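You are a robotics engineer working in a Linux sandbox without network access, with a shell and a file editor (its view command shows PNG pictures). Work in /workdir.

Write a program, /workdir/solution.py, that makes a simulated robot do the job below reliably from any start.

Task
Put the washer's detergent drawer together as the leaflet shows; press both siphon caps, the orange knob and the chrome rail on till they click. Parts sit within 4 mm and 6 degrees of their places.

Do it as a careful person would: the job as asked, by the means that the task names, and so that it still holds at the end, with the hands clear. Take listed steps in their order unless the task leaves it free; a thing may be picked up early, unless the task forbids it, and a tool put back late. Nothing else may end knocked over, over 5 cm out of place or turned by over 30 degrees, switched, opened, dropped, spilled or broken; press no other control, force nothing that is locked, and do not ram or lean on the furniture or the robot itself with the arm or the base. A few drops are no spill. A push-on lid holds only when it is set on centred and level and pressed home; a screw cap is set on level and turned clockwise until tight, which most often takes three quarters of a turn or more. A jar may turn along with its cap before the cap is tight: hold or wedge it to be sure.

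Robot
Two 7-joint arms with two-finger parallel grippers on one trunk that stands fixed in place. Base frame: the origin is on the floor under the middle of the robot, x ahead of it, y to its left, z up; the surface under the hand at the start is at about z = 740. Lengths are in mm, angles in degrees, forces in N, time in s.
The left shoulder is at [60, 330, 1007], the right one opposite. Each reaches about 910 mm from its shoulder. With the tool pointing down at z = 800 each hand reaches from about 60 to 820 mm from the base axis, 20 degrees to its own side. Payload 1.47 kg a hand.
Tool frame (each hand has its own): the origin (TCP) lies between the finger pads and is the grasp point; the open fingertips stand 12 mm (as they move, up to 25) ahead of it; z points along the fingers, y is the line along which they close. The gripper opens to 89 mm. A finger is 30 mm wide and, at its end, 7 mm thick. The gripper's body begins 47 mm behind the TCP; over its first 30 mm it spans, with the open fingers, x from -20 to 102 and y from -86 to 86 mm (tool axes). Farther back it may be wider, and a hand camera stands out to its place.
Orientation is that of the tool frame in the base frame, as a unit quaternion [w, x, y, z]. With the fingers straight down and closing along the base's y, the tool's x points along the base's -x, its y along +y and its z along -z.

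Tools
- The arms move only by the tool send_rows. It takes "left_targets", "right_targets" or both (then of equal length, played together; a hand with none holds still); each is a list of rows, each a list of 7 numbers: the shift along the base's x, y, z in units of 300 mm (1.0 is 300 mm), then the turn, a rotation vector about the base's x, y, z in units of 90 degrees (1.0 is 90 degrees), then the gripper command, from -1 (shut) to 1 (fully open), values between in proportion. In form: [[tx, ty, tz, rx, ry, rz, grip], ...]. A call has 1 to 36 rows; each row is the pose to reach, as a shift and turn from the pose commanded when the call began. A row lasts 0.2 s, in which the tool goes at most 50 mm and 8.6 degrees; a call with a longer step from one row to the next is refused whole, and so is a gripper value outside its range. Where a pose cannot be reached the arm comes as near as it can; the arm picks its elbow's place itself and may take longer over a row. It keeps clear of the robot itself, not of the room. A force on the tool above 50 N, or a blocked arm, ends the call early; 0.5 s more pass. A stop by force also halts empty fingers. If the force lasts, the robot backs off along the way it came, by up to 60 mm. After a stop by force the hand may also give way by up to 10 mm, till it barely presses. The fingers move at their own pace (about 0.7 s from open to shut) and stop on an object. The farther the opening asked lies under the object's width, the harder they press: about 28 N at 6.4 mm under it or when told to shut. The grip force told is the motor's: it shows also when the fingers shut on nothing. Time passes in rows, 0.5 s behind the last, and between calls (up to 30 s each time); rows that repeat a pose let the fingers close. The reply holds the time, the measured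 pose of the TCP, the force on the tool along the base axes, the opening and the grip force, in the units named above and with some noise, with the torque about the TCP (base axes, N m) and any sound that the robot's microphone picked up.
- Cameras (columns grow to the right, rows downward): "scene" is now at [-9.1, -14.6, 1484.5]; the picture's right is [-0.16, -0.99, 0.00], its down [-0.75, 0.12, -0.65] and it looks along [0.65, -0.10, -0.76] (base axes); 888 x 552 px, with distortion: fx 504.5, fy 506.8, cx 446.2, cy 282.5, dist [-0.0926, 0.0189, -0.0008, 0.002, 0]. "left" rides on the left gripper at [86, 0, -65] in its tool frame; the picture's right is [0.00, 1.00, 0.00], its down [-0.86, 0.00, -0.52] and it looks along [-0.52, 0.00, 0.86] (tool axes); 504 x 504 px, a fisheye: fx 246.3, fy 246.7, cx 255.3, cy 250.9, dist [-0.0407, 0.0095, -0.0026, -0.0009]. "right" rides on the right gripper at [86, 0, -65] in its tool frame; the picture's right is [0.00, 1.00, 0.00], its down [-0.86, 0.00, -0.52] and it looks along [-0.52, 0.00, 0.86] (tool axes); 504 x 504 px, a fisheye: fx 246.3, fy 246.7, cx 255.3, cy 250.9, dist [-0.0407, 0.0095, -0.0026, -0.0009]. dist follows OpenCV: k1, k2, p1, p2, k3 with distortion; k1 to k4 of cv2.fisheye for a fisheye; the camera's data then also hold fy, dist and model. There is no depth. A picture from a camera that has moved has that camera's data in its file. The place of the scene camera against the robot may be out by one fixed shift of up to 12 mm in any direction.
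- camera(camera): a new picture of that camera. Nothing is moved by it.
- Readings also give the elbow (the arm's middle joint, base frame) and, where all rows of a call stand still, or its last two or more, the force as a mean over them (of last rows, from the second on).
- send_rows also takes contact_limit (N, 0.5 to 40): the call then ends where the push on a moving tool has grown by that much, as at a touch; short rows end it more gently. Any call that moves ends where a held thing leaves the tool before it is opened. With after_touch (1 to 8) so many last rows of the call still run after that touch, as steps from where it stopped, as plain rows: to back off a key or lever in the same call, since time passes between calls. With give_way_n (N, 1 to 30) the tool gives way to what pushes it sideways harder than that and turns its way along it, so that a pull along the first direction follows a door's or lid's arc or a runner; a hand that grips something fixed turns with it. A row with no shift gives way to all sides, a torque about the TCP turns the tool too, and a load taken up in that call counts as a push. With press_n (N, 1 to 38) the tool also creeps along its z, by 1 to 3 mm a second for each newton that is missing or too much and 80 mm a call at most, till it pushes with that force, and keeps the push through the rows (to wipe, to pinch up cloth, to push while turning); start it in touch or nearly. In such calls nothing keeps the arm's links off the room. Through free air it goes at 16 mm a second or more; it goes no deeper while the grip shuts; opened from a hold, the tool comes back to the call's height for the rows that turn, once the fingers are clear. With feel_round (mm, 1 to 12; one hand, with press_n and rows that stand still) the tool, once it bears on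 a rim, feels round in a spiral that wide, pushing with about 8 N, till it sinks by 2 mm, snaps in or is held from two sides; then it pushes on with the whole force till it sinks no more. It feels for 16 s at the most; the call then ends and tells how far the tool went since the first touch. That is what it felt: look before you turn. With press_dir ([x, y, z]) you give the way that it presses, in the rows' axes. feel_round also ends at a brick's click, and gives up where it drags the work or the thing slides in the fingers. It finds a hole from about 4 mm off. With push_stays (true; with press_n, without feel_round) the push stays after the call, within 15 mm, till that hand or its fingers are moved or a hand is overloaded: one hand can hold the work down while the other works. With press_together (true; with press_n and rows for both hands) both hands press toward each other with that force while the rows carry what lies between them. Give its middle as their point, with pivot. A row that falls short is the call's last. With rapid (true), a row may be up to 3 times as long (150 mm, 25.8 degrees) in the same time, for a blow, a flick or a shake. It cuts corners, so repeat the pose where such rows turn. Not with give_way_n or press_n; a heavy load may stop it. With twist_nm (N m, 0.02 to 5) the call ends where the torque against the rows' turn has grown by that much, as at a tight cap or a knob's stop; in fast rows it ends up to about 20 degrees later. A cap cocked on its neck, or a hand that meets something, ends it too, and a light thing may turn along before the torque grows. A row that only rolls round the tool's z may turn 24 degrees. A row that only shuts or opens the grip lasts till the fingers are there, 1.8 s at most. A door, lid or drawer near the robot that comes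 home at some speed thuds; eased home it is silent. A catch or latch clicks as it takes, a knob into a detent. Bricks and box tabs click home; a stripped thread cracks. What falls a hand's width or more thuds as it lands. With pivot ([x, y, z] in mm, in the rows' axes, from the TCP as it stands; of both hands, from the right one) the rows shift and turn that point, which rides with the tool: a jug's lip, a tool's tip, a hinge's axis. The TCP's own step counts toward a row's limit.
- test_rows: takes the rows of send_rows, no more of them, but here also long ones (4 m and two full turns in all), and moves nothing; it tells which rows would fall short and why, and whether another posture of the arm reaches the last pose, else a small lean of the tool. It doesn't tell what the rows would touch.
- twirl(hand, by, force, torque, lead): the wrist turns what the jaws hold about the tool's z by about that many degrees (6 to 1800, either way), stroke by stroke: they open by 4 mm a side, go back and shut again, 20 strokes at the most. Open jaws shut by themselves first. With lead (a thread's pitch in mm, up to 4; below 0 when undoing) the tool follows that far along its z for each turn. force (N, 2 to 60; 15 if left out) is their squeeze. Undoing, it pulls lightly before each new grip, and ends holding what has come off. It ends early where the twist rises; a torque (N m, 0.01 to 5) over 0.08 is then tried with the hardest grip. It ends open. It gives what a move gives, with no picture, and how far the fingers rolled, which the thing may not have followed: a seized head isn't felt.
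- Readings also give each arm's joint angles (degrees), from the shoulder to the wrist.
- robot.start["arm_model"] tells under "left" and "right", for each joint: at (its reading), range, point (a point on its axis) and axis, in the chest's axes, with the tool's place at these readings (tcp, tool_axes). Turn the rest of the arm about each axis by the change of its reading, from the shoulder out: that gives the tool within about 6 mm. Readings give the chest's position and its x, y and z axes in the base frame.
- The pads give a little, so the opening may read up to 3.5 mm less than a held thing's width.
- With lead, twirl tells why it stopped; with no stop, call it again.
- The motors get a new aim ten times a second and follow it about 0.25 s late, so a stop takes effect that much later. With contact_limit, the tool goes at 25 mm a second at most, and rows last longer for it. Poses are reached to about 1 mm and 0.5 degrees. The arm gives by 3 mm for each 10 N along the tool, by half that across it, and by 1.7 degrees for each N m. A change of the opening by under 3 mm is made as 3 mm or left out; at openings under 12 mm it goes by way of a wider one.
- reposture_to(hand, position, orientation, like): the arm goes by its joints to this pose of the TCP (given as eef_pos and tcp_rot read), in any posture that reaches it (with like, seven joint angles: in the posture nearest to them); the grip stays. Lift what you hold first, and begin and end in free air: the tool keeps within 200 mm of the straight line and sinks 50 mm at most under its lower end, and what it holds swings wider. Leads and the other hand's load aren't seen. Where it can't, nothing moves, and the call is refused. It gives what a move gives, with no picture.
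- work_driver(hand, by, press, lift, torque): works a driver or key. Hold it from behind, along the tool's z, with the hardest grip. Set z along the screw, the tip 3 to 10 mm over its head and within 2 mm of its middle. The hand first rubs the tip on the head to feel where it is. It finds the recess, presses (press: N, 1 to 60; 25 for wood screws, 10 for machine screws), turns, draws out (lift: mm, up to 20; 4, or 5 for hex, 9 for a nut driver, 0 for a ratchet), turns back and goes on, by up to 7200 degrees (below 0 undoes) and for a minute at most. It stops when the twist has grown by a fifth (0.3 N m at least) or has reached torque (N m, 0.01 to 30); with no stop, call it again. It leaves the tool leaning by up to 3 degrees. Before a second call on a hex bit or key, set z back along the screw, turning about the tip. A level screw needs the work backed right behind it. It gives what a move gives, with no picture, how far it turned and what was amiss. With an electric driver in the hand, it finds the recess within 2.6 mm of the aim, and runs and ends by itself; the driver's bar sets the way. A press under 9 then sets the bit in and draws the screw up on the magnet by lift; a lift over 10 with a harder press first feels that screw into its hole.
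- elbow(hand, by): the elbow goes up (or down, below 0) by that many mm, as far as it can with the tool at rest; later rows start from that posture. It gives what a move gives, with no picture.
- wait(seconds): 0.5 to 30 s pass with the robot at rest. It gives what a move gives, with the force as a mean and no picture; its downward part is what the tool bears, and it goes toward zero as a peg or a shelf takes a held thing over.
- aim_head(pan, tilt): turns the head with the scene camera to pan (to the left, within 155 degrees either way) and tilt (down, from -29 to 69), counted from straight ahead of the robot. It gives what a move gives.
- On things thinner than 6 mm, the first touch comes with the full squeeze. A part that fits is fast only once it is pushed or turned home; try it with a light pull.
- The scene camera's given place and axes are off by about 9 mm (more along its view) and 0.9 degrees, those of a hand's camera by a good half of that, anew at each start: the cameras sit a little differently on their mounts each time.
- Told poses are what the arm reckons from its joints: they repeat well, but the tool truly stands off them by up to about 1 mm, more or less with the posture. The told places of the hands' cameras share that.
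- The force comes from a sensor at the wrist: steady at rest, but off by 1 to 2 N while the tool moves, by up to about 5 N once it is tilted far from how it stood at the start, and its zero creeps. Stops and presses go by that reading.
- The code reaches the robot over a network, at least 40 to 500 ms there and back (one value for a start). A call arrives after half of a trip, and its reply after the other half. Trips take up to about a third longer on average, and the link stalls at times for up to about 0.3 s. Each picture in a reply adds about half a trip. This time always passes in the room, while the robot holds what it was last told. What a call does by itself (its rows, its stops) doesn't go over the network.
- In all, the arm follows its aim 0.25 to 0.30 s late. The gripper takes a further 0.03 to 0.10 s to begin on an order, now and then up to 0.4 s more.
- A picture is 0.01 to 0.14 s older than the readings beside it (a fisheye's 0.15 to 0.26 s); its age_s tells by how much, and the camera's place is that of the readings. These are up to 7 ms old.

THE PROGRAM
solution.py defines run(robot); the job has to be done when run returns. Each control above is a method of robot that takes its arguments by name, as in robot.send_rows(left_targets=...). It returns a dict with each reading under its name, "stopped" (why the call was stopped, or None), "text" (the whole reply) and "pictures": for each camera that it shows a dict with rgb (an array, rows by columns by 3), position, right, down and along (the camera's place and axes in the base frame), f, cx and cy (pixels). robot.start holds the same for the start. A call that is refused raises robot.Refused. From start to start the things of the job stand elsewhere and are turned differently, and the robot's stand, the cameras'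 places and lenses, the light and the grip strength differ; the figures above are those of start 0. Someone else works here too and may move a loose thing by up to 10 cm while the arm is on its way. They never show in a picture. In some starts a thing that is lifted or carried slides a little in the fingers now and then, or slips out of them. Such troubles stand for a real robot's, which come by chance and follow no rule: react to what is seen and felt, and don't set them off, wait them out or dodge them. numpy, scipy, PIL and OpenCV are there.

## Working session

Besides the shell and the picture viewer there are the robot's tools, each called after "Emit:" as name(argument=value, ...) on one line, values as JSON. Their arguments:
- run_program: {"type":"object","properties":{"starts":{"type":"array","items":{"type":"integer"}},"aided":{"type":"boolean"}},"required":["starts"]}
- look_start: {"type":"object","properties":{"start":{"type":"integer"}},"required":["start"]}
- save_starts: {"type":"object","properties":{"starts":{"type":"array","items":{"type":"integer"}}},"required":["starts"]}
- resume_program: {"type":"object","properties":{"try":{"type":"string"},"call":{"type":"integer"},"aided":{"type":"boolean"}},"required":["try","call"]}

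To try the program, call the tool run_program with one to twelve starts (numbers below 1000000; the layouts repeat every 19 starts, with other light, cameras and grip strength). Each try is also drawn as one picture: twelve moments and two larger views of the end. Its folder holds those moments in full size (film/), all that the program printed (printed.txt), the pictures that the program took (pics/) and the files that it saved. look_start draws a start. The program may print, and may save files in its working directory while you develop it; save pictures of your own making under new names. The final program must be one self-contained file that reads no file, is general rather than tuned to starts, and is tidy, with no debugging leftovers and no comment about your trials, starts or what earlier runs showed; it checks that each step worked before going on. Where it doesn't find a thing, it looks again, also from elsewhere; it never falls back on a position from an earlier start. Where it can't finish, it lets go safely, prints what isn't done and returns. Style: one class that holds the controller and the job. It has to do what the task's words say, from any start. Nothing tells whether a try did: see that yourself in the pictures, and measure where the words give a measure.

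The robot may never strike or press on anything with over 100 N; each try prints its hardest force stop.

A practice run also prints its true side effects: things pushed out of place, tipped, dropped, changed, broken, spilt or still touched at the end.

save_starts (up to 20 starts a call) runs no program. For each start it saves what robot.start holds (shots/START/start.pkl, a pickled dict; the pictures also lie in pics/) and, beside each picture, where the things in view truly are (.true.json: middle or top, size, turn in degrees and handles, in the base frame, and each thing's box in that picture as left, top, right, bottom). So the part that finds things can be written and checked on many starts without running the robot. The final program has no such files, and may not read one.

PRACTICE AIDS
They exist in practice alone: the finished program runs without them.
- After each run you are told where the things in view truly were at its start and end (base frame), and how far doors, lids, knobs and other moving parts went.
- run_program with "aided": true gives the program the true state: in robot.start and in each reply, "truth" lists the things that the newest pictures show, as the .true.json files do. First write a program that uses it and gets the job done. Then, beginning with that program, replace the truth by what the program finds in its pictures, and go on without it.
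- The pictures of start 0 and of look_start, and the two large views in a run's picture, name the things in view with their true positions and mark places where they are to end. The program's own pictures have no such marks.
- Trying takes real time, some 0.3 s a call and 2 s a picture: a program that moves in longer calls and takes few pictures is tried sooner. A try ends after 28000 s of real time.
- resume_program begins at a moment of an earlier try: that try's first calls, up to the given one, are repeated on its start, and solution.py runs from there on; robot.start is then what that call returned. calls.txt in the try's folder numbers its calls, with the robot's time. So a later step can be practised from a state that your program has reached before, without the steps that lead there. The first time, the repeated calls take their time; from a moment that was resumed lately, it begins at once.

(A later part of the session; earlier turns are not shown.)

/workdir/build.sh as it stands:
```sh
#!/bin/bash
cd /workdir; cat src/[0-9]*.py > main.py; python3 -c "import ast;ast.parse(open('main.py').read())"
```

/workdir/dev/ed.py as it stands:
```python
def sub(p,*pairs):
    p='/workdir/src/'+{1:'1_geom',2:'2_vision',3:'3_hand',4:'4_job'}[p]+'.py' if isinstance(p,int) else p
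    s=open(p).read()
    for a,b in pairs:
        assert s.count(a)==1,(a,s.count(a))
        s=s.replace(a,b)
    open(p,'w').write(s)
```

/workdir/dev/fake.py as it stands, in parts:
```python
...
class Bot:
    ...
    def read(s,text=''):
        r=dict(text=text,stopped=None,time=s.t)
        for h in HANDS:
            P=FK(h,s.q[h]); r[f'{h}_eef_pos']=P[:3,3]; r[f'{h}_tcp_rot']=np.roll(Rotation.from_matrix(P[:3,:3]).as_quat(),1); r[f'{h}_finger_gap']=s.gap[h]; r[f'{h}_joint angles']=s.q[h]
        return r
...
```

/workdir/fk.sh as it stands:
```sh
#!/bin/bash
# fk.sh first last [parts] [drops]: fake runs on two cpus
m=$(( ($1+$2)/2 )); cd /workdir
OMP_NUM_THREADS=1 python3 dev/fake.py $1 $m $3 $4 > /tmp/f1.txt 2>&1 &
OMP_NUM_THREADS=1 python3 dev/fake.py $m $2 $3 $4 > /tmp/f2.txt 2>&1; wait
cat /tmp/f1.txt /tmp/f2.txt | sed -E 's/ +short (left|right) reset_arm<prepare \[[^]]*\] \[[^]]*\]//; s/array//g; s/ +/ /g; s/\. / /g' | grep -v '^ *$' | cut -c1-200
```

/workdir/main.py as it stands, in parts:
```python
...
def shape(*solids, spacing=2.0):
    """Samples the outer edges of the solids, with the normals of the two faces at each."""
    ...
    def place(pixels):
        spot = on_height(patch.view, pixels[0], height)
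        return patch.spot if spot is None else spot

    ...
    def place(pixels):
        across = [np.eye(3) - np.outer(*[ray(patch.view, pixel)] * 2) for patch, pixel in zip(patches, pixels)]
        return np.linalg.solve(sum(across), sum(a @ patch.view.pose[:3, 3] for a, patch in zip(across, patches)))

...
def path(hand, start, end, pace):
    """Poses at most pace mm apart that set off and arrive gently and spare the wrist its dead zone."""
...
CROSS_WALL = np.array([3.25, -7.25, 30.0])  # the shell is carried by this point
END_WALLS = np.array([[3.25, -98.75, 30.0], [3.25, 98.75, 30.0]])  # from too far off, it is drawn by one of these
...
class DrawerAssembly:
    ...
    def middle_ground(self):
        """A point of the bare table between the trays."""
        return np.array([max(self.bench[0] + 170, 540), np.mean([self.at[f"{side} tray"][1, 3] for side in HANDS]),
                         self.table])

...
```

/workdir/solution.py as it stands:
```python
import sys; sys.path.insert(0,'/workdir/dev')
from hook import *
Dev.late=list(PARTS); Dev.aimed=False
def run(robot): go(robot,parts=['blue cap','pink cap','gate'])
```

```bash
cd /workdir
for s in 14 0 2; do echo "## $s"; awk '/== gate/,0' runs/036_start$s/log.txt | grep -E 'forced|examine|tip_out|Setback|drag|FAILED|close|thud|touch 4|large' | sed -E 's/\[0\.[0-9]+(, [0-9.]+)*\]//' | cut -c1-150 | head -$([ $s = 2 ] && echo 22 || echo 12); done; ls runs/036_start{14,0}/tip_* | head -8
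```

```text
## 14
  345 close gate left [665.3 223.5 813.2 -95.   -0.   -0. ] 12 11.8
  forced drop, left 15 [308.7   2.5 904.8]
Setback: the gate slipped out of the fingers.
  355 large shell 0.94 [350.1   2.3 739.9] 0
  370 examine gate [340.7  28.9 769.9] True  [343.2  29.8 780.6] x[ 0.4 -0.6 -0.7] z[-0.2 -0.8  0.6]
  370 tip_out gate [-7.  27.5 40.7]
  [381 t=761.4] heard: thud
  388 touch 4 True 42.9 [-0.6 -0.2 -2.3]
Setback: the gate had to be tipped out of the shell.
  395 large shell 0.99 [353.9   3.2 739.9] 0
Setback: the gate is not to be seen.
  446 large shell 0.98 [353.2   3.2 739.9] 0
## 0
  279 close gate left [710.1 156.9 813.5 -97.9  -0.   -0.2] 12 12.0
  forced drop, left 28 [369.7   7.2 905.8]
Setback: the gate slipped out of the fingers.
  289 large shell 0.99 [398.3   2.4 740.2] -1
  304 examine gate [349.7  26.5 770.2] True  [348.6  24.8 748.1] x[ 1. -0. -0.] z[-0.  -1.   0.1]
  304 tip_out gate [-50.   21.7   7.9]
  322 touch 4 True 28.7 [ 0.6  0.4 -2.9]
Setback: the gate had to be tipped out of the shell.
  329 large shell 0.98 [398.8   3.4 740.2] -1
  346 examine gate [352.1  32.3 770.2] True  [368.5  26.9 771.3] x[-0.1  0.  -1. ] z[-0.1 -1.  -0. ]
  346 tip_out gate [-30.6  23.2  31.1]
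  364 touch 4 True 28.1 [ 0.3  0.5 -2.4]
## 2
  246 close gate left [673.  257.1 813.3 -90.2  -0.   -0.5] 12 12.0
  forced drop, left 5 [278.2  -6.9 904.6]
Setback: the gate slipped out of the fingers.
  256 large shell 0.89 [328.3  -1.4 740. ] 0
  273 examine gate [326.6 -18.1 770. ] True  [326.9 -21.  792.3] x[ 1.   0.2 -0. ] z[ 0.2 -1.   0. ]
  279 close gate right [326.1 -21.4 812.8  98.7   0.4  -2.9] 53 42.8 short [-0.9 -0.8  3.2]
Setback: the fingers did not close on the gate.
  285 large shell 0.88 [328.   -1.7 740. ] -1
  302 examine gate [330.9 -12.2 770. ] True  [334.6 -16.5 792.5] x[1.  0.1 0. ] z[ 0.1 -1.   0. ]
  308 close gate right [335.4 -16.8 813.1  95.8  -0.2   2.2] 53 42.8 short [-1.  -0.   3.2]
Setback: the fingers did not close on the gate.
  314 large shell 0.9 [328.1  -1.5 740. ] -1
  331 examine gate [323.8 -13.1 770. ] True  [328.4 -16.9 792.5] x[1.  0.1 0. ] z[ 0.1 -1.   0. ]
  337 close gate left [326.9 -17.7 812.7 -84.3   0.4  -3.7] 53 43.3 short [-0.5  0.6  3.3]
Setback: the fingers did not close on the gate.
  343 large shell 0.87 [328.2  -1.8 740. ] -1
  360 examine gate [331.4 -13.8 770. ] True  [335.  -17.3 792.6] x[1.  0.1 0. ] z[ 0.1 -1.   0. ]
  366 close gate left [335.6 -18.  812.9 -84.3  -0.2   1.9] 53 53.5
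  378 close gate right [543.3  22.1 887.5   2.7  43.8   6.2] 12 12.4
  400 touch 4 True 65.9 [-0.7 -0.1  1.6]
runs/036_start0/tip_100.png
runs/036_start0/tip_316.png
runs/036_start0/tip_318.png
runs/036_start0/tip_358.png
runs/036_start0/tip_360.png
runs/036_start0/tip_400.png
runs/036_start0/tip_402.png
runs/036_start0/tip_442.png
```

```bash
cd /workdir; awk '/370 tip_out/,/388 touch/' runs/036_start14/log.txt | cut -c1-120; ls runs/036_start14/tip_*; python3 - <<'E'
import cv2,numpy as np,glob
fs=sorted(glob.glob('runs/036_start14/tip_*'))[-2:]+['runs/036_start0/tip_360.png']
cv2.imwrite('/tmp/m.png',np.hstack([cv2.resize(cv2.imread(f)[110:480,260:620],None,fx=1.2,fy=1.2) for f in fs]))
E
```

```text
  370 tip_out gate [-7.  27.5 40.7]
    tip [348.7 -96.8 828.3   0.1  -0.1 -20.3] [ -7. -17.  54. 161.  -4.  16.  51.] [0.0, 0.0, -2.2] [-0.32, 0.07, 0.02] 
    tip [349.4 -96.6 902.1   0.1  -0.1 -20.1] [  8. -29.  39. 156.   7.  32.  40.] [-0.4, -0.2, -2.5] [-0.29, 0.01, 0.04
    tip [460.8  20.5 955.6 -70.   18.9   6.7] [ -1.  11.  38. 111.  16.  56.  97.] [-0.4, -0.5, -2.6] [-0.2, 0.2, -0.01]
  [381 t=761.4] heard: thud
    tip [461.6  21.3 956.7 -80.4 100.   17.4] [-25.  38.  42. 122.  85.  78.  28.] [0.1, -0.6, -2.0] [-0.36, 0.14, 0.05]
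    tip [461.7  21.4 956.  -79.9 100.6  17.6] [-25.  38.  42. 122.  85.  79.  28.] [0.2, -0.6, -2.0] [-0.36, 0.14, 0.05]
    tip [460.9  20.3 956.8 -69.9  19.    6.8] [ -2.  11.  38. 111.  16.  56.  97.] [-0.2, -0.2, -2.4] [-0.17, 0.21, 0.01
    tip [348.5 -96.8 902.6  -0.1  -0.4 -20.4] [  8. -29.  39. 156.   6.  32.  41.] [-0.4, -0.2, -2.5] [-0.27, 0.02, 0.03
    tip [348.8 -97.1 827.9   0.6   0.3 -20.2] [ -6. -17.  52. 161.  -5.  15.  51.] [-0.4, -0.2, -2.6] [-0.27, 0.0, 0.03]
  388 touch 4 True 42.9 [-0.6 -0.2 -2.3]
runs/036_start14/tip_382.png
runs/036_start14/tip_384.png
```

View /tmp/m.png

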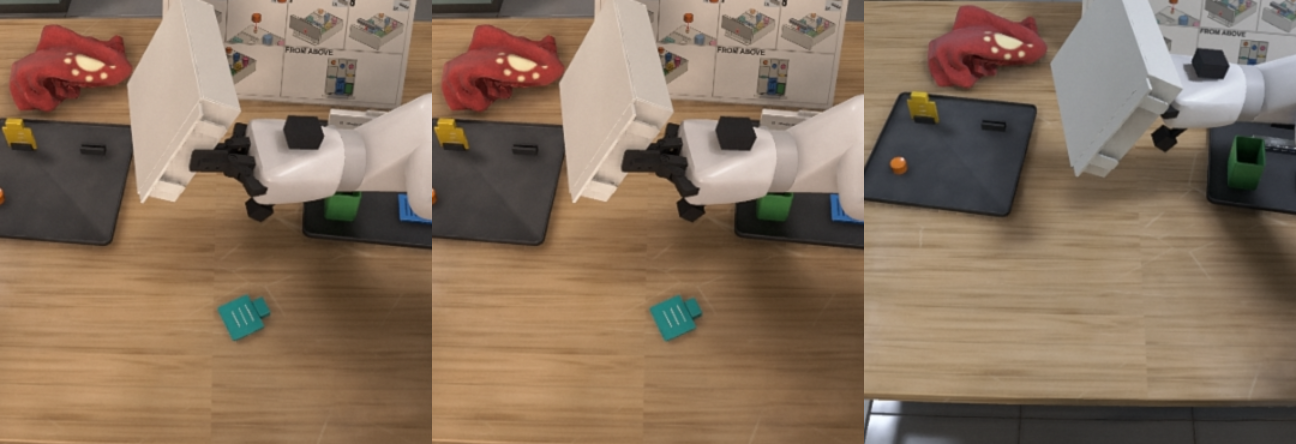

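```bash
cd /workdir; python3 - <<'E'
import sys; sys.path.insert(0,'dev')
from ed import sub
sub(4,('''        hand, spot, pitch = "right", self.middle_ground() + 20 * X, 20
        wall = (END_WALLS[0] if abs(place[0] - CROSS_WALL[0]) < 24 and place[1] > CROSS_WALL[1] else CROSS_WALL) + 4 * X
''','''        hand, spot = "right", self.middle_ground() + 20 * X
        # The fingers keep out of the part's channel, and lean so that the shell tips farther than the hand.
        behind_cross_wall = abs(place[0] - CROSS_WALL[0]) < 24 and place[1] > CROSS_WALL[1]
        wall, pitch = (END_WALLS[0] if behind_cross_wall else CROSS_WALL) + 4 * X, 20
'''))
E
./build.sh; cp main.py solution.py; cp main.py dev/solution_037.py; awk 'length>120' main.py | wc -l; python3 -m pyflakes main.py 2>&1 | head; python3 -c "import solution"; ./fk.sh 0 6 2>&1 | cut -c1-150 | head -14
```

```text
0
python3.13: No module named pyflakes
0 bench 367 t=634 lifts 11 minJ6 10 margin 20 cpu 7
1 bench 322 t=681 lifts 12 minJ6 8 margin 15 cpu 8
 short right reset_arm<straighten<make_way<hand_for<look_down<examine<search<fetch [-38 -12 72 137 -21 20 55.] [497 -61 927 -0 -0 -31.]
 margin ('right', 'travel<watch<put_in', ([ 20., -50., 3., 166., 35., 57., 95.]), ([ 273., -142., 941., -90., 29., 0.]))
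2 bench 337 t=618 lifts 11 minJ6 8 margin 16 cpu 6
3 bench 347 t=625 lifts 11 minJ6 9 margin 18 cpu 7
4 bench 360 t=623 lifts 11 minJ6 10 margin 21 cpu 6
5 bench 409 t=681 lifts 12 minJ6 13 margin 33 cpu 7
```

Emit:
run_program(starts=[174,175,176,177,178,179,180,181,182,183,184,185])

```text
start 174: the program ran to its end; ended at 788 s after 380 calls; force stops 0; side effects: none; picture: runs/037_start174/film.png
truly, at the start (base frame, mm): detergent drawer shell middle [597.0, -19.0, 769.0], turned -82.0 degrees; liquid gate middle [668.0, 171.0, 775.0], turned -86.0 degrees; drawer divider middle [660.0, 290.0, 775.0], turned -86.0 degrees; prewash insert middle [550.0, -208.0, 773.0], turned -84.0 degrees; softener cover middle [565.0, -342.0, 756.0], turned 6.0 degrees; drawer front panel middle [690.0, -263.0, 782.0], turned -84.0 degrees; blue siphon cap middle [624.0, 131.0, 757.0], turned 168.0 degrees; pink siphon cap middle [589.0, 179.0, 757.0], turned -123.0 degrees; release knob middle [550.0, 294.0, 752.0], turned -86.0 degrees; chrome grip rail middle [627.0, -270.0, 751.0], turned -84.0 degrees; drawer insert tray middle [604.0, 227.0, 749.0], turned -86.0 degrees; drawer front tray middle [612.0, -272.0, 749.0], turned -84.0 degrees
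truly, at the end (base frame, mm): detergent drawer shell middle [345.0, -8.0, 769.0], turned -1.0 degrees; liquid gate middle [295.0, -3.0, 775.0], turned -1.0 degrees; drawer divider middle [397.0, 13.0, 775.0], turned -1.0 degrees; prewash insert middle [398.0, -64.0, 773.0], turned -1.0 degrees; softener cover middle [348.0, -51.0, 794.0], turned -1.0 degrees; drawer front panel middle [344.0, -109.0, 782.0], turned -1.0 degrees; blue siphon cap middle [349.0, 61.0, 779.0], turned 120.0 degrees; pink siphon cap middle [398.0, 61.0, 779.0], turned 124.0 degrees; release knob middle [296.0, 79.0, 798.0], turned -36.0 degrees; chrome grip rail middle [344.0, -113.0, 822.0], turned 0.0 degrees; drawer front tray middle [612.0, -272.0, 749.0], turned -84.0 degrees; drawer insert tray middle [603.0, 227.0, 749.0], turned -87.0 degrees; hand towel middle [566.0, -709.0, 1173.0], its own corners [[445.0, -712.0, 1045.0], [684.0, -719.0, 1047.0], [682.0, -696.0, 1055.0], [448.0, -701.0, 1056.0]], 6% lying open
The drawer is put together.

start 175: the program ran to its end; ended at 888 s after 454 calls; force stops 0; side effects: none; picture: runs/037_start175/film.png
truly, at the start (base frame, mm): detergent drawer shell middle [650.0, -44.0, 769.0], turned 96.0 degrees; liquid gate middle [710.0, 147.0, 775.0], turned -89.0 degrees; drawer divider middle [708.0, 267.0, 775.0], turned -89.0 degrees; prewash insert middle [603.0, -241.0, 773.0], turned -91.0 degrees; softener cover middle [599.0, -376.0, 756.0], turned -1.0 degrees; drawer front panel middle [735.0, -314.0, 782.0], turned -91.0 degrees; blue siphon cap middle [563.0, 221.0, 757.0], turned 29.0 degrees; pink siphon cap middle [570.0, 115.0, 756.0], turned 69.0 degrees; release knob middle [598.0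, 276.0, 752.0], turned -89.0 degrees; chrome grip rail middle [671.0, -313.0, 751.0], turned -91.0 degrees; drawer front tray middle [656.0, -312.0, 749.0], turned -91.0 degrees; drawer insert tray middle [649.0, 207.0, 749.0], turned -89.0 degrees
truly, at the end (base frame, mm): detergent drawer shell middle [397.0, -8.0, 769.0], turned 0.0 degrees; liquid gate middle [347.0, -4.0, 775.0], turned 0.0 degrees; drawer divider middle [449.0, 13.0, 775.0], turned 0.0 degrees; prewash insert middle [448.0, -64.0, 773.0], turned -1.0 degrees; softener cover middle [400.0, -52.0, 794.0], turned 0.0 degrees; drawer front panel middle [396.0, -110.0, 782.0], turned 0.0 degrees; blue siphon cap middle [400.0, 61.0, 779.0], turned 116.0 degrees; pink siphon cap middle [449.0, 60.0, 779.0], turned 67.0 degrees; release knob middle [347.0, 78.0, 798.0], turned -59.0 degrees; chrome grip rail middle [396.0, -114.0, 822.0], turned 0.0 degrees; drawer front tray middle [656.0, -312.0, 749.0], turned -91.0 degrees; drawer insert tray middle [655.0, 215.0, 749.0], turned -97.0 degrees
Setback: the blue cap slipped out of the fingers.
Setback: the panel slipped out of the fingers.
The drawer is put together.

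start 176: the program ran to its end; ended at 820 s after 354 calls; force stops 0; side effects: none; picture: runs/037_start176/film.png
truly, at the start (base frame, mm): detergent drawer shell middle [686.0, -68.0, 769.0], turned -91.0 degrees; liquid gate middle [779.0, 124.0, 775.0], turned -80.0 degrees; drawer divider middle [758.0, 242.0, 775.0], turned -80.0 degrees; prewash insert middle [663.0, -269.0, 773.0], turned -95.0 degrees; softener cover middle [651.0, -403.0, 756.0], turned -5.0 degrees; drawer front panel middle [790.0, -350.0, 782.0], turned -95.0 degrees; blue siphon cap middle [644.0, 111.0, 756.0], turned -22.0 degrees; pink siphon cap middle [629.0, 178.0, 757.0], turned -122.0 degrees; release knob middle [648.0, 233.0, 752.0], turned -80.0 degrees; chrome grip rail middle [726.0, -344.0, 751.0], turned -95.0 degrees; drawer insert tray middle [710.0, 172.0, 749.0], turned -80.0 degrees; drawer front tray middle [711.0, -343.0, 749.0], turned -95.0 degrees
truly, at the end (base frame, mm): detergent drawer shell middle [436.0, -5.0, 769.0], turned -1.0 degrees; liquid gate middle [387.0, 0.0, 775.0], turned -1.0 degrees; drawer divider middle [489.0, 15.0, 775.0], turned -1.0 degrees; prewash insert middle [489.0, -62.0, 773.0], turned -1.0 degrees; softener cover middle [439.0, -49.0, 794.0], turned -1.0 degrees; drawer front panel middle [436.0, -107.0, 782.0], turned -1.0 degrees; blue siphon cap middle [440.0, 64.0, 779.0], turned -53.0 degrees; pink siphon cap middle [490.0, 63.0, 779.0], turned 68.0 degrees; release knob middle [388.0, 81.0, 798.0], turned -19.0 degrees; chrome grip rail middle [436.0, -111.0, 822.0], turned -1.0 degrees; drawer front tray middle [715.0, -343.0, 749.0], turned -95.0 degrees; drawer insert tray middle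 [710.0, 172.0, 749.0], turned -80.0 degrees
The drawer is put together.

start 177: the program ran to its end; ended at 750 s after 366 calls; force stops 0; side effects: none; picture: runs/037_start177/film.png
truly, at the start (base frame, mm): detergent drawer shell middle [576.0, -14.0, 769.0], turned 82.0 degrees; liquid gate middle [661.0, 172.0, 775.0], turned -90.0 degrees; drawer divider middle [661.0, 292.0, 775.0], turned -90.0 degrees; prewash insert middle [553.0, -207.0, 773.0], turned -84.0 degrees; softener cover middle [568.0, -342.0, 756.0], turned 6.0 degrees; drawer front panel middle [694.0, -262.0, 782.0], turned -84.0 degrees; blue siphon cap middle [521.0, 204.0, 757.0], turned 124.0 degrees; pink siphon cap middle [574.0, 250.0, 757.0], turned 14.0 degrees; release knob middle [551.0, 302.0, 752.0], turned -90.0 degrees; chrome grip rail middle [630.0, -269.0, 751.0], turned -84.0 degrees; drawer front tray middle [615.0, -271.0, 749.0], turned -84.0 degrees; drawer insert tray middle [601.0, 232.0, 749.0], turned -90.0 degrees
truly, at the end (base frame, mm): detergent drawer shell middle [352.0, -10.0, 769.0], turned 0.0 degrees; liquid gate middle [303.0, -6.0, 775.0], turned 0.0 degrees; drawer divider middle [405.0, 11.0, 775.0], turned 0.0 degrees; prewash insert middle [405.0, -65.0, 773.0], turned 0.0 degrees; softener cover middle [355.0, -54.0, 794.0], turned 0.0 degrees; drawer front panel middle [353.0, -112.0, 782.0], turned 0.0 degrees; blue siphon cap middle [355.0, 59.0, 779.0], turned 161.0 degrees; pink siphon cap middle [405.0, 59.0, 779.0], turned 68.0 degrees; release knob middle [303.0, 76.0, 798.0], turned -46.0 degrees; chrome grip rail middle [353.0, -116.0, 822.0], turned 0.0 degrees; drawer front tray middle [615.0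, -271.0, 749.0], turned -84.0 degrees; drawer insert tray middle [602.0, 232.0, 749.0], turned -89.0 degrees; hand towel middle [566.0, -708.0, 1173.0], its own corners [[445.0, -712.0, 1045.0], [684.0, -719.0, 1047.0], [682.0, -696.0, 1055.0], [448.0, -701.0, 1056.0]], 6% lying open
The drawer is put together.

start 178: the program ran to its end; ended at 1062 s after 454 calls; force stops 0; side effects: none; picture: runs/037_start178/film.png
truly, at the start (base frame, mm): detergent drawer shell middle [510.0, -32.0, 769.0], turned 94.0 degrees; liquid gate middle [671.0, 159.0, 775.0], turned -92.0 degrees; drawer divider middle [675.0, 279.0, 775.0], turned -92.0 degrees; prewash insert middle [567.0, -206.0, 773.0], turned -100.0 degrees; softener cover middle [543.0, -338.0, 756.0], turned -10.0 degrees; drawer front panel middle [686.0, -298.0, 782.0], turned -100.0 degrees; blue siphon cap middle [602.0, 151.0, 757.0], turned 154.0 degrees; pink siphon cap middle [531.0, 173.0, 757.0], turned 132.0 degrees; release knob middle [566.0, 293.0, 752.0], turned -92.0 degrees; chrome grip rail middle [623.0, -287.0, 751.0], turned -100.0 degrees; drawer insert tray middle [613.0, 222.0, 749.0], turned -92.0 degrees; drawer front tray middle [609.0, -284.0, 749.0], turned -100.0 degrees
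truly, at the end (base frame, mm): detergent drawer shell middle [355.0, -10.0, 769.0], turned 0.0 degrees; liquid gate middle [306.0, -6.0, 775.0], turned 0.0 degrees; drawer divider middle [407.0, 11.0, 775.0], turned 0.0 degrees; prewash insert middle [408.0, -66.0, 773.0], turned -1.0 degrees; softener cover middle [358.0, -54.0, 794.0], turned -1.0 degrees; drawer front panel middle [355.0, -112.0, 782.0], turned -1.0 degrees; blue siphon cap middle [358.0, 59.0, 779.0], turned 126.0 degrees; pink siphon cap middle [408.0, 58.0, 779.0], turned 88.0 degrees; release knob middle [306.0, 76.0, 798.0], turned -33.0 degrees; chrome grip rail middle [355.0, -116.0, 822.0], turned -1.0 degrees; drawer front tray middle [608.0, -284.0, 749.0], turned -100.0 degrees; drawer insert tray middle [613.0, 221.0, 749.0], turned -91.0 degrees; hand towel middle [566.0, -709.0, 1173.0], its own corners [[445.0, -712.0, 1045.0], [684.0, -719.0, 1047.0], [682.0, -696.0, 1055.0], [448.0, -701.0, 1056.0]], 6% lying open
Setback: the panel slipped out of the fingers.
Setback: there was no room to take the panel.
Setback: there was no room to take the panel.
Setback: the panel slipped out of the fingers.
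The drawer is put together.

start 179: the program ran to its end; ended at 659 s after 355 calls; force stops 0; side effects: none; picture: runs/037_start179/film.png
truly, at the start (base frame, mm): detergent drawer shell middle [608.0, -16.0, 769.0], turned 98.0 degrees; liquid gate middle [684.0, 172.0, 775.0], turned -87.0 degrees; drawer divider middle [677.0, 292.0, 775.0], turned -87.0 degrees; prewash insert middle [551.0, -210.0, 773.0], turned -83.0 degrees; softener cover middle [567.0, -344.0, 756.0], turned 7.0 degrees; drawer front panel middle [692.0, -263.0, 782.0], turned -83.0 degrees; blue siphon cap middle [602.0, 160.0, 757.0], turned -60.0 degrees; pink siphon cap middle [572.0, 217.0, 757.0], turned -73.0 degrees; release knob middle [567.0, 296.0, 752.0], turned -87.0 degrees; chrome grip rail middle [629.0, -271.0, 751.0], turned -83.0 degrees; drawer insert tray middle [621.0, 229.0, 749.0], turned -87.0 degrees; drawer front tray middle [614.0, -272.0, 749.0], turned -83.0 degrees
truly, at the end (base frame, mm): detergent drawer shell middle [364.0, 5.0, 769.0], turned 1.0 degrees; liquid gate middle [315.0, 9.0, 775.0], turned 1.0 degrees; drawer divider middle [416.0, 27.0, 775.0], turned 1.0 degrees; prewash insert middle [418.0, -51.0, 773.0], turned -1.0 degrees; softener cover middle [368.0, -38.0, 794.0], turned 1.0 degrees; drawer front panel middle [366.0, -96.0, 782.0], turned 1.0 degrees; blue siphon cap middle [366.0, 74.0, 779.0], turned 81.0 degrees; pink siphon cap middle [416.0, 75.0, 779.0], turned 93.0 degrees; release knob middle [314.0, 91.0, 798.0], turned -35.0 degrees; chrome grip rail middle [366.0, -100.0, 822.0], turned 1.0 degrees; drawer front tray middle [614.0, -272.0, 749.0], turned -83.0 degrees; drawer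 insert tray middle [621.0, 229.0, 749.0], turned -87.0 degrees; hand towel middle [566.0, -708.0, 1173.0], its own corners [[445.0, -712.0, 1045.0], [684.0, -719.0, 1047.0], [682.0, -696.0, 1055.0], [448.0, -701.0, 1056.0]], 6% lying open
Setback: the views of the shell do not agree.
The drawer is put together.

start 180: the program ran to its end; ended at 772 s after 383 calls; force stops 0; side effects: none; picture: runs/037_start180/film.png
truly, at the start (base frame, mm): detergent drawer shell middle [577.0, -95.0, 769.0], turned -96.0 degrees; liquid gate middle [727.0, 147.0, 775.0], turned -93.0 degrees; drawer divider middle [733.0, 267.0, 775.0], turned -93.0 degrees; prewash insert middle [611.0, -286.0, 773.0], turned -93.0 degrees; softener cover middle [603.0, -421.0, 756.0], turned -3.0 degrees; drawer front panel middle [740.0, -364.0, 782.0], turned -93.0 degrees; blue siphon cap middle [687.0, 222.0, 757.0], turned 55.0 degrees; pink siphon cap middle [594.0, 187.0, 757.0], turned -43.0 degrees; release knob middle [624.0, 282.0, 752.0], turned -93.0 degrees; chrome grip rail middle [676.0, -360.0, 751.0], turned -93.0 degrees; hand towel middle [616.0, -758.0, 1173.0], its own corners [[495.0, -762.0, 1045.0], [734.0, -769.0, 1047.0], [732.0, -746.0, 1055.0], [498.0, -751.0, 1056.0]], 6% lying open
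truly, at the end (base frame, mm): detergent drawer shell middle [402.0, -7.0, 769.0], turned 0.0 degrees; liquid gate middle [352.0, -3.0, 775.0], turned 0.0 degrees; drawer divider middle [454.0, 14.0, 775.0], turned 0.0 degrees; prewash insert middle [454.0, -62.0, 773.0], turned 0.0 degrees; softener cover middle [404.0, -51.0, 794.0], turned 0.0 degrees; drawer front panel middle [403.0, -109.0, 782.0], turned 0.0 degrees; blue siphon cap middle [405.0, 62.0, 779.0], turned 79.0 degrees; pink siphon cap middle [454.0, 62.0, 779.0], turned 97.0 degrees; release knob middle [352.0, 79.0, 798.0], turned -32.0 degrees; chrome grip rail middle [403.0, -113.0, 822.0], turned 0.0 degrees; drawer front tray middle [660.0, -359.0, 749.0], turned -93.0 degrees; drawer insert tray middle [669.0, 210.0, 749.0], turned -93.0 degrees
The drawer is put together.

start 181: the program ran to its end; ended at 752 s after 395 calls; force stops 0; side effects: none; picture: runs/037_start181/film.png
truly, at the start (base frame, mm): detergent drawer shell middle [585.0, -130.0, 769.0], turned -90.0 degrees; liquid gate middle [680.0, 67.0, 775.0], turned -83.0 degrees; drawer divider middle [665.0, 186.0, 775.0], turned -83.0 degrees; prewash insert middle [560.0, -291.0, 773.0], turned -95.0 degrees; softener cover middle [548.0, -425.0, 756.0], turned -5.0 degrees; drawer front panel middle [687.0, -373.0, 782.0], turned -95.0 degrees; blue siphon cap middle [543.0, 50.0, 756.0], turned -9.0 degrees; pink siphon cap middle [613.0, 17.0, 757.0], turned -111.0 degrees; release knob middle [555.0, 183.0, 752.0], turned -83.0 degrees; chrome grip rail middle [624.0, -367.0, 751.0], turned -95.0 degrees; drawer front tray middle [609.0, -366.0, 749.0], turned -95.0 degrees; drawer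 insert tray middle [613.0, 120.0, 749.0], turned -83.0 degrees
truly, at the end (base frame, mm): detergent drawer shell middle [353.0, -8.0, 769.0], turned 0.0 degrees; liquid gate middle [303.0, -3.0, 775.0], turned 0.0 degrees; drawer divider middle [405.0, 14.0, 775.0], turned 0.0 degrees; prewash insert middle [406.0, -64.0, 773.0], turned 0.0 degrees; softener cover middle [356.0, -52.0, 794.0], turned 0.0 degrees; drawer front panel middle [353.0, -109.0, 782.0], turned 0.0 degrees; blue siphon cap middle [356.0, 61.0, 779.0], turned -45.0 degrees; pink siphon cap middle [405.0, 61.0, 779.0], turned 159.0 degrees; release knob middle [303.0, 78.0, 798.0], turned -17.0 degrees; chrome grip rail middle [353.0, -113.0, 822.0], turned 0.0 degrees; drawer front tray middle [609.0, -366.0, 749.0], turned -95.0 degrees; drawer insert tray middle [612.0, 118.0, 749.0], turned -81.0 degrees
Setback: the gate slipped out of the fingers.
The drawer is put together.

start 182: the program ran to its end; ended at 802 s after 370 calls; force stops 0; side effects: none; picture: runs/037_start182/film.png
truly, at the start (base frame, mm): detergent drawer shell middle [640.0, -42.0, 769.0], turned 103.0 degrees; liquid gate middle [713.0, 178.0, 775.0], turned -90.0 degrees; drawer divider middle [713.0, 298.0, 775.0], turned -90.0 degrees; prewash insert middle [593.0, -239.0, 773.0], turned -82.0 degrees; softener cover middle [611.0, -373.0, 756.0], turned 8.0 degrees; drawer front panel middle [735.0, -291.0, 782.0], turned -82.0 degrees; blue siphon cap middle [635.0, 158.0, 757.0], turned -108.0 degrees; pink siphon cap middle [611.0, 214.0, 757.0], turned 151.0 degrees; release knob middle [603.0, 308.0, 752.0], turned -90.0 degrees; chrome grip rail middle [671.0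, -299.0, 751.0], turned -82.0 degrees; hand towel middle [616.0, -709.0, 1173.0], its own corners [[495.0, -712.0, 1045.0], [734.0, -719.0, 1047.0], [732.0, -696.0, 1055.0], [498.0, -701.0, 1056.0]], 6% lying open; drawer insert tray middle [653.0, 238.0, 749.0], turned -90.0 degrees
truly, at the end (base frame, mm): detergent drawer shell middle [390.0, -11.0, 769.0], turned 0.0 degrees; liquid gate middle [340.0, -7.0, 775.0], turned 0.0 degrees; drawer divider middle [442.0, 10.0, 775.0], turned 0.0 degrees; prewash insert middle [441.0, -67.0, 773.0], turned 0.0 degrees; softener cover middle [393.0, -54.0, 794.0], turned 0.0 degrees; drawer front panel middle [389.0, -113.0, 782.0], turned 0.0 degrees; blue siphon cap middle [393.0, 58.0, 779.0], turned 3.0 degrees; pink siphon cap middle [442.0, 58.0, 779.0], turned 130.0 degrees; release knob middle [340.0, 75.0, 798.0], turned -32.0 degrees; chrome grip rail middle [389.0, -117.0, 822.0], turned 0.0 degrees; drawer front tray middle [656.0, -301.0, 749.0], turned -82.0 degrees; drawer insert tray middle [652.0, 238.0, 749.0], turned -90.0 degrees; hand towel middle [616.0, -709.0, 1173.0], its own corners [[495.0, -712.0, 1045.0], [734.0, -719.0, 1047.0], [732.0, -696.0, 1055.0], [498.0, -701.0, 1056.0]], 6% lying open
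Setback: the blue cap slipped out of the fingers.
The drawer is put together.

start 183: the program ran to its end; ended at 668 s after 359 calls; force stops 0; side effects: none; picture: runs/037_start183/film.png
truly, at the start (base frame, mm): detergent drawer shell middle [667.0, -39.0, 769.0], turned -68.0 degrees; liquid gate middle [772.0, 173.0, 775.0], turned -90.0 degrees; drawer divider middle [772.0, 293.0, 775.0], turned -90.0 degrees; prewash insert middle [655.0, -243.0, 773.0], turned -86.0 degrees; softener cover middle [664.0, -378.0, 756.0], turned 4.0 degrees; drawer front panel middle [793.0, -304.0, 782.0], turned -86.0 degrees; blue siphon cap middle [705.0, 154.0, 757.0], turned -100.0 degrees; pink siphon cap middle [627.0, 217.0, 757.0], turned -178.0 degrees; release knob middle [662.0, 303.0, 752.0], turned -90.0 degrees; chrome grip rail middle [729.0, -308.0, 751.0], turned -86.0 degrees; hand towel middle [666.0, -708.0, 1173.0], its own corners [[545.0, -712.0, 1045.0], [784.0, -719.0, 1047.0], [782.0, -696.0, 1055.0], [548.0, -701.0, 1056.0]], 6% lying open
truly, at the end (base frame, mm): detergent drawer shell middle [434.0, -9.0, 769.0], turned 0.0 degrees; liquid gate middle [384.0, -4.0, 775.0], turned 0.0 degrees; drawer divider middle [487.0, 12.0, 775.0], turned 0.0 degrees; prewash insert middle [487.0, -65.0, 773.0], turned -1.0 degrees; softener cover middle [438.0, -53.0, 794.0], turned 0.0 degrees; drawer front panel middle [435.0, -110.0, 782.0], turned 0.0 degrees; blue siphon cap middle [437.0, 60.0, 779.0], turned 119.0 degrees; pink siphon cap middle [487.0, 60.0, 779.0], turned 92.0 degrees; release knob middle [385.0, 77.0, 798.0], turned -45.0 degrees; chrome grip rail middle [435.0, -114.0, 822.0], turned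 0.0 degrees; drawer front tray middle [719.0, -309.0, 749.0], turned -86.0 degrees; drawer insert tray middle [714.0, 233.0, 749.0], turned -90.0 degrees; hand towel middle [666.0, -708.0, 1173.0], its own corners [[545.0, -712.0, 1045.0], [784.0, -719.0, 1047.0], [782.0, -696.0, 1055.0], [548.0, -701.0, 1056.0]], 6% lying open
Setback: the views of the shell do not agree.
The drawer is put together.

start 184: the program ran to its end; ended at 681 s after 352 calls; force stops 0; side effects: none; picture: runs/037_start184/film.png
truly, at the start (base frame, mm): detergent drawer shell middle [648.0, 76.0, 769.0], turned -90.0 degrees; liquid gate middle [738.0, 261.0, 775.0], turned -86.0 degrees; drawer divider middle [730.0, 381.0, 775.0], turned -86.0 degrees; prewash insert middle [605.0, -121.0, 773.0], turned -84.0 degrees; softener cover middle [618.0, -256.0, 756.0], turned 6.0 degrees; drawer front panel middle [745.0, -177.0, 782.0], turned -84.0 degrees; blue siphon cap middle [598.0, 344.0, 757.0], turned -179.0 degrees; pink siphon cap middle [680.0, 325.0, 757.0], turned 90.0 degrees; release knob middle [620.0, 384.0, 752.0], turned -86.0 degrees; chrome grip rail middle [681.0, -184.0, 751.0], turned -84.0 degrees; drawer front tray middle [666.0, -185.0, 749.0], turned -84.0 degrees; drawer insert tray middle [674.0, 317.0, 749.0], turned -86.0 degrees
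truly, at the end (base frame, mm): detergent drawer shell middle [400.0, -8.0, 769.0], turned 0.0 degrees; liquid gate middle [351.0, -4.0, 775.0], turned 0.0 degrees; drawer divider middle [452.0, 14.0, 775.0], turned 0.0 degrees; prewash insert middle [453.0, -64.0, 773.0], turned 0.0 degrees; softener cover middle [404.0, -51.0, 794.0], turned 0.0 degrees; drawer front panel middle [400.0, -110.0, 782.0], turned 0.0 degrees; blue siphon cap middle [403.0, 61.0, 779.0], turned 121.0 degrees; pink siphon cap middle [453.0, 62.0, 779.0], turned 107.0 degrees; release knob middle [351.0, 78.0, 798.0], turned -32.0 degrees; chrome grip rail middle [400.0, -114.0, 822.0], turned 0.0 degrees; hand towel middle [616.0, -609.0, 1173.0], its own corners [[495.0, -612.0, 1045.0], [734.0, -619.0, 1047.0], [732.0, -596.0, 1055.0], [498.0, -601.0, 1056.0]], 6% lying open; drawer insert tray middle [676.0, 314.0, 749.0], turned -84.0 degrees; drawer front tray middle [667.0, -185.0, 749.0], turned -84.0 degrees
The drawer is put together.

start 185: the program ran to its end; ended at 657 s after 352 calls; force stops 0; side effects: none; picture: runs/037_start185/film.png
truly, at the start (base frame, mm): detergent drawer shell middle [630.0, 0.0, 769.0], turned 91.0 degrees; liquid gate middle [665.0, 222.0, 775.0], turned -94.0 degrees; drawer divider middle [674.0, 341.0, 775.0], turned -94.0 degrees; prewash insert middle [560.0, -169.0, 773.0], turned -96.0 degrees; softener cover middle [545.0, -303.0, 756.0], turned -6.0 degrees; drawer front panel middle [686.0, -253.0, 782.0], turned -96.0 degrees; blue siphon cap middle [510.0, 299.0, 757.0], turned -110.0 degrees; pink siphon cap middle [630.0, 315.0, 757.0], turned -134.0 degrees; release knob middle [565.0,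 359.0, 752.0], turned -94.0 degrees; chrome grip rail middle [622.0, -246.0, 751.0], turned -96.0 degrees; drawer front tray middle [607.0, -245.0, 749.0], turned -96.0 degrees; drawer insert tray middle [609.0, 286.0, 749.0], turned -94.0 degrees
truly, at the end (base frame, mm): detergent drawer shell middle [361.0, -8.0, 769.0], turned 0.0 degrees; liquid gate middle [312.0, -4.0, 775.0], turned 0.0 degrees; drawer divider middle [414.0, 14.0, 775.0], turned 0.0 degrees; prewash insert middle [413.0, -63.0, 773.0], turned 1.0 degrees; softener cover middle [365.0, -51.0, 794.0], turned 0.0 degrees; drawer front panel middle [362.0, -109.0, 782.0], turned 0.0 degrees; blue siphon cap middle [364.0, 61.0, 779.0], turned 119.0 degrees; pink siphon cap middle [414.0, 62.0, 779.0], turned 131.0 degrees; release knob middle [312.0, 78.0, 798.0], turned -46.0 degrees; chrome grip rail middle [362.0, -113.0, 822.0], turned 0.0 degrees; drawer insert tray middle [608.0, 287.0, 749.0], turned -96.0 degrees; drawer front tray middle [607.0, -245.0, 749.0], turned -96.0 degrees; hand towel middle [566.0, -658.0, 1173.0], its own corners [[445.0, -662.0, 1045.0], [684.0, -669.0, 1047.0], [682.0, -646.0, 1055.0], [448.0, -651.0, 1056.0]], 6% lying open
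The drawer is put together.
```

```bash
cd /workdir; cmp solution.py dev/solution_037.py && cmp solution.py runs/037_start185/solution.py && echo "solution.py is the tested file"; grep -nE 'open\(|pickle|imread|imwrite|truth|/workdir|sys\.|os\.|\.save\(' solution.py; grep -n '^class \|^import\|^from\|print(' solution.py; grep -niE '#.*(start [0-9]|run [0-9]|trial|earlier|tuned|debug|todo)' solution.py; sed -n 1,14p solution.py; python3 - <<'E'
import ast,re,glob,cv2,numpy as np
src=open('solution.py').read(); t=ast.parse(src)
names=[n.name for n in ast.walk(t) if isinstance(n,(ast.FunctionDef,ast.ClassDef))]+[x.id for n in t.body if isinstance(n,ast.Assign) for g in n.targets for x in ast.walk(g) if isinstance(x,ast.Name)]+[a.asname or a.name for n in t.body if isinstance(n,(ast.Import,ast.ImportFrom)) for a in n.names]
print('unused:',[n for n in names if len(re.findall(r'\b'+n+r'\b',src))<2])
ims=[]
for s in range(174,186):
    im=cv2.imread(sorted(glob.glob(f'runs/037_start{s}/film/*.png'))[-1]); h,w=im.shape[:2]
    im=cv2.resize(im[int(h*.33):int(h*.95),int(w*.2):int(w*.8)],(384,248)); cv2.putText(im,str(s),(4,16),0,.55,(0,255,255),2); ims.append(im)
cv2.imwrite('/tmp/m.png',np.vstack([np.hstack(ims[i:i+4]) for i in (0,4,8)]))
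E
```

```text
solution.py is the tested file
10:import re
11:from collections import namedtuple
12:from contextlib import contextmanager, suppress
13:from functools import cache
14:from itertools import product
16:import cv2
17:import numpy as np
18:from scipy.spatial import ConvexHull
19:from scipy.spatial.transform import Rotation
794:class Setback(Exception):
798:class DrawerAssembly:
1645:                print(f"Setback: {setback}.")
1666:        print(f"Not done: {', '.join(self.missing())}." if self.missing() else "The drawer is put together.")
"""Assembles the washer's detergent drawer in the order of its leaflet.

The drawer shell is first set down where both hands reach it. Each part is then found by fitting
a model of its outline to the pictures, picked up, measured against the shell by both hand cameras,
lowered into its place by touch, pressed home where it snaps on, and checked.

Lengths are in mm, angles in degrees, poses are 4 x 4 matrices. A part's own frame has its origin
in the middle of its underside, with the axes of the shell: x right, y to the back, z up.
"""
import re
from collections import namedtuple
from contextlib import contextmanager, suppress
from functools import cache
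from itertools import product
unused: ['__init__']
```

View /tmp/m.png

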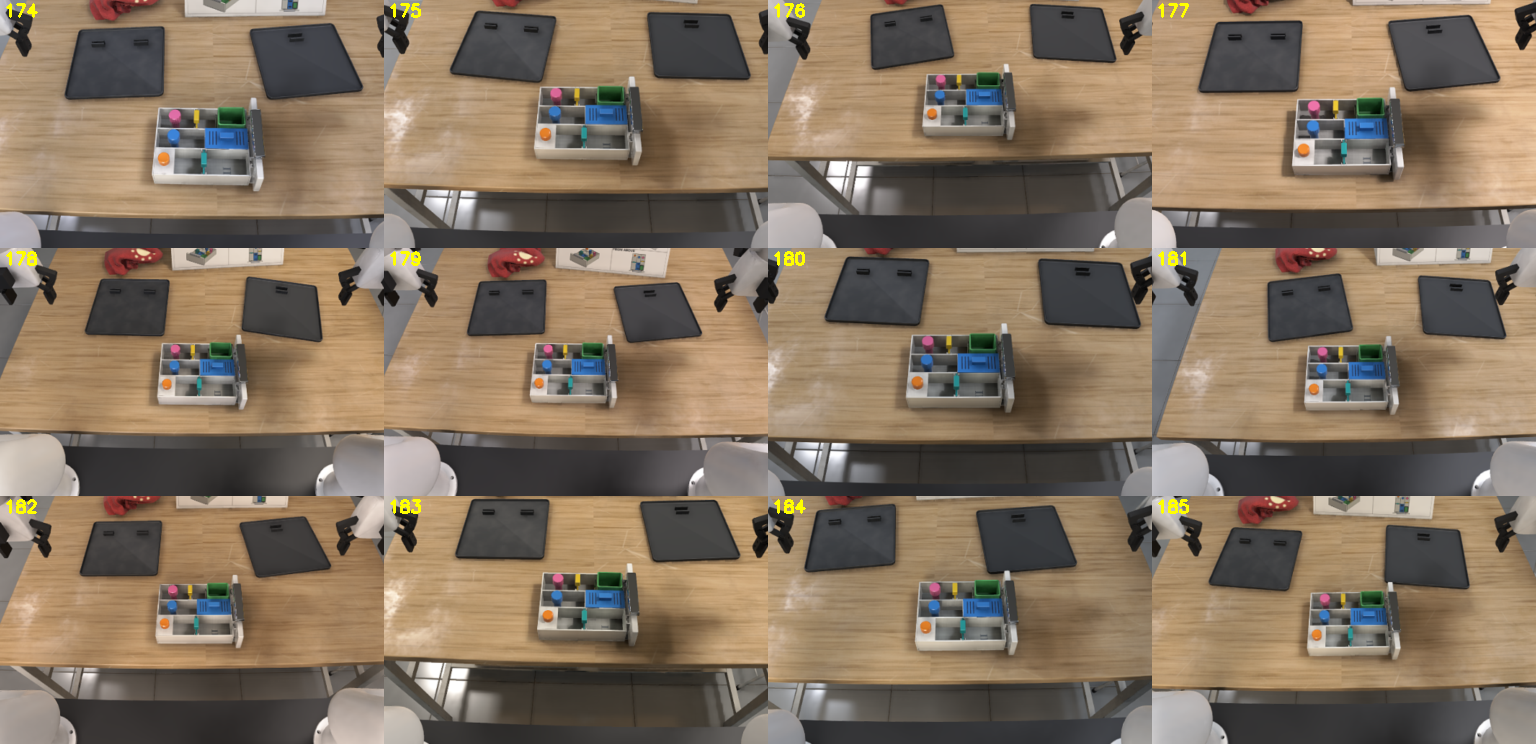

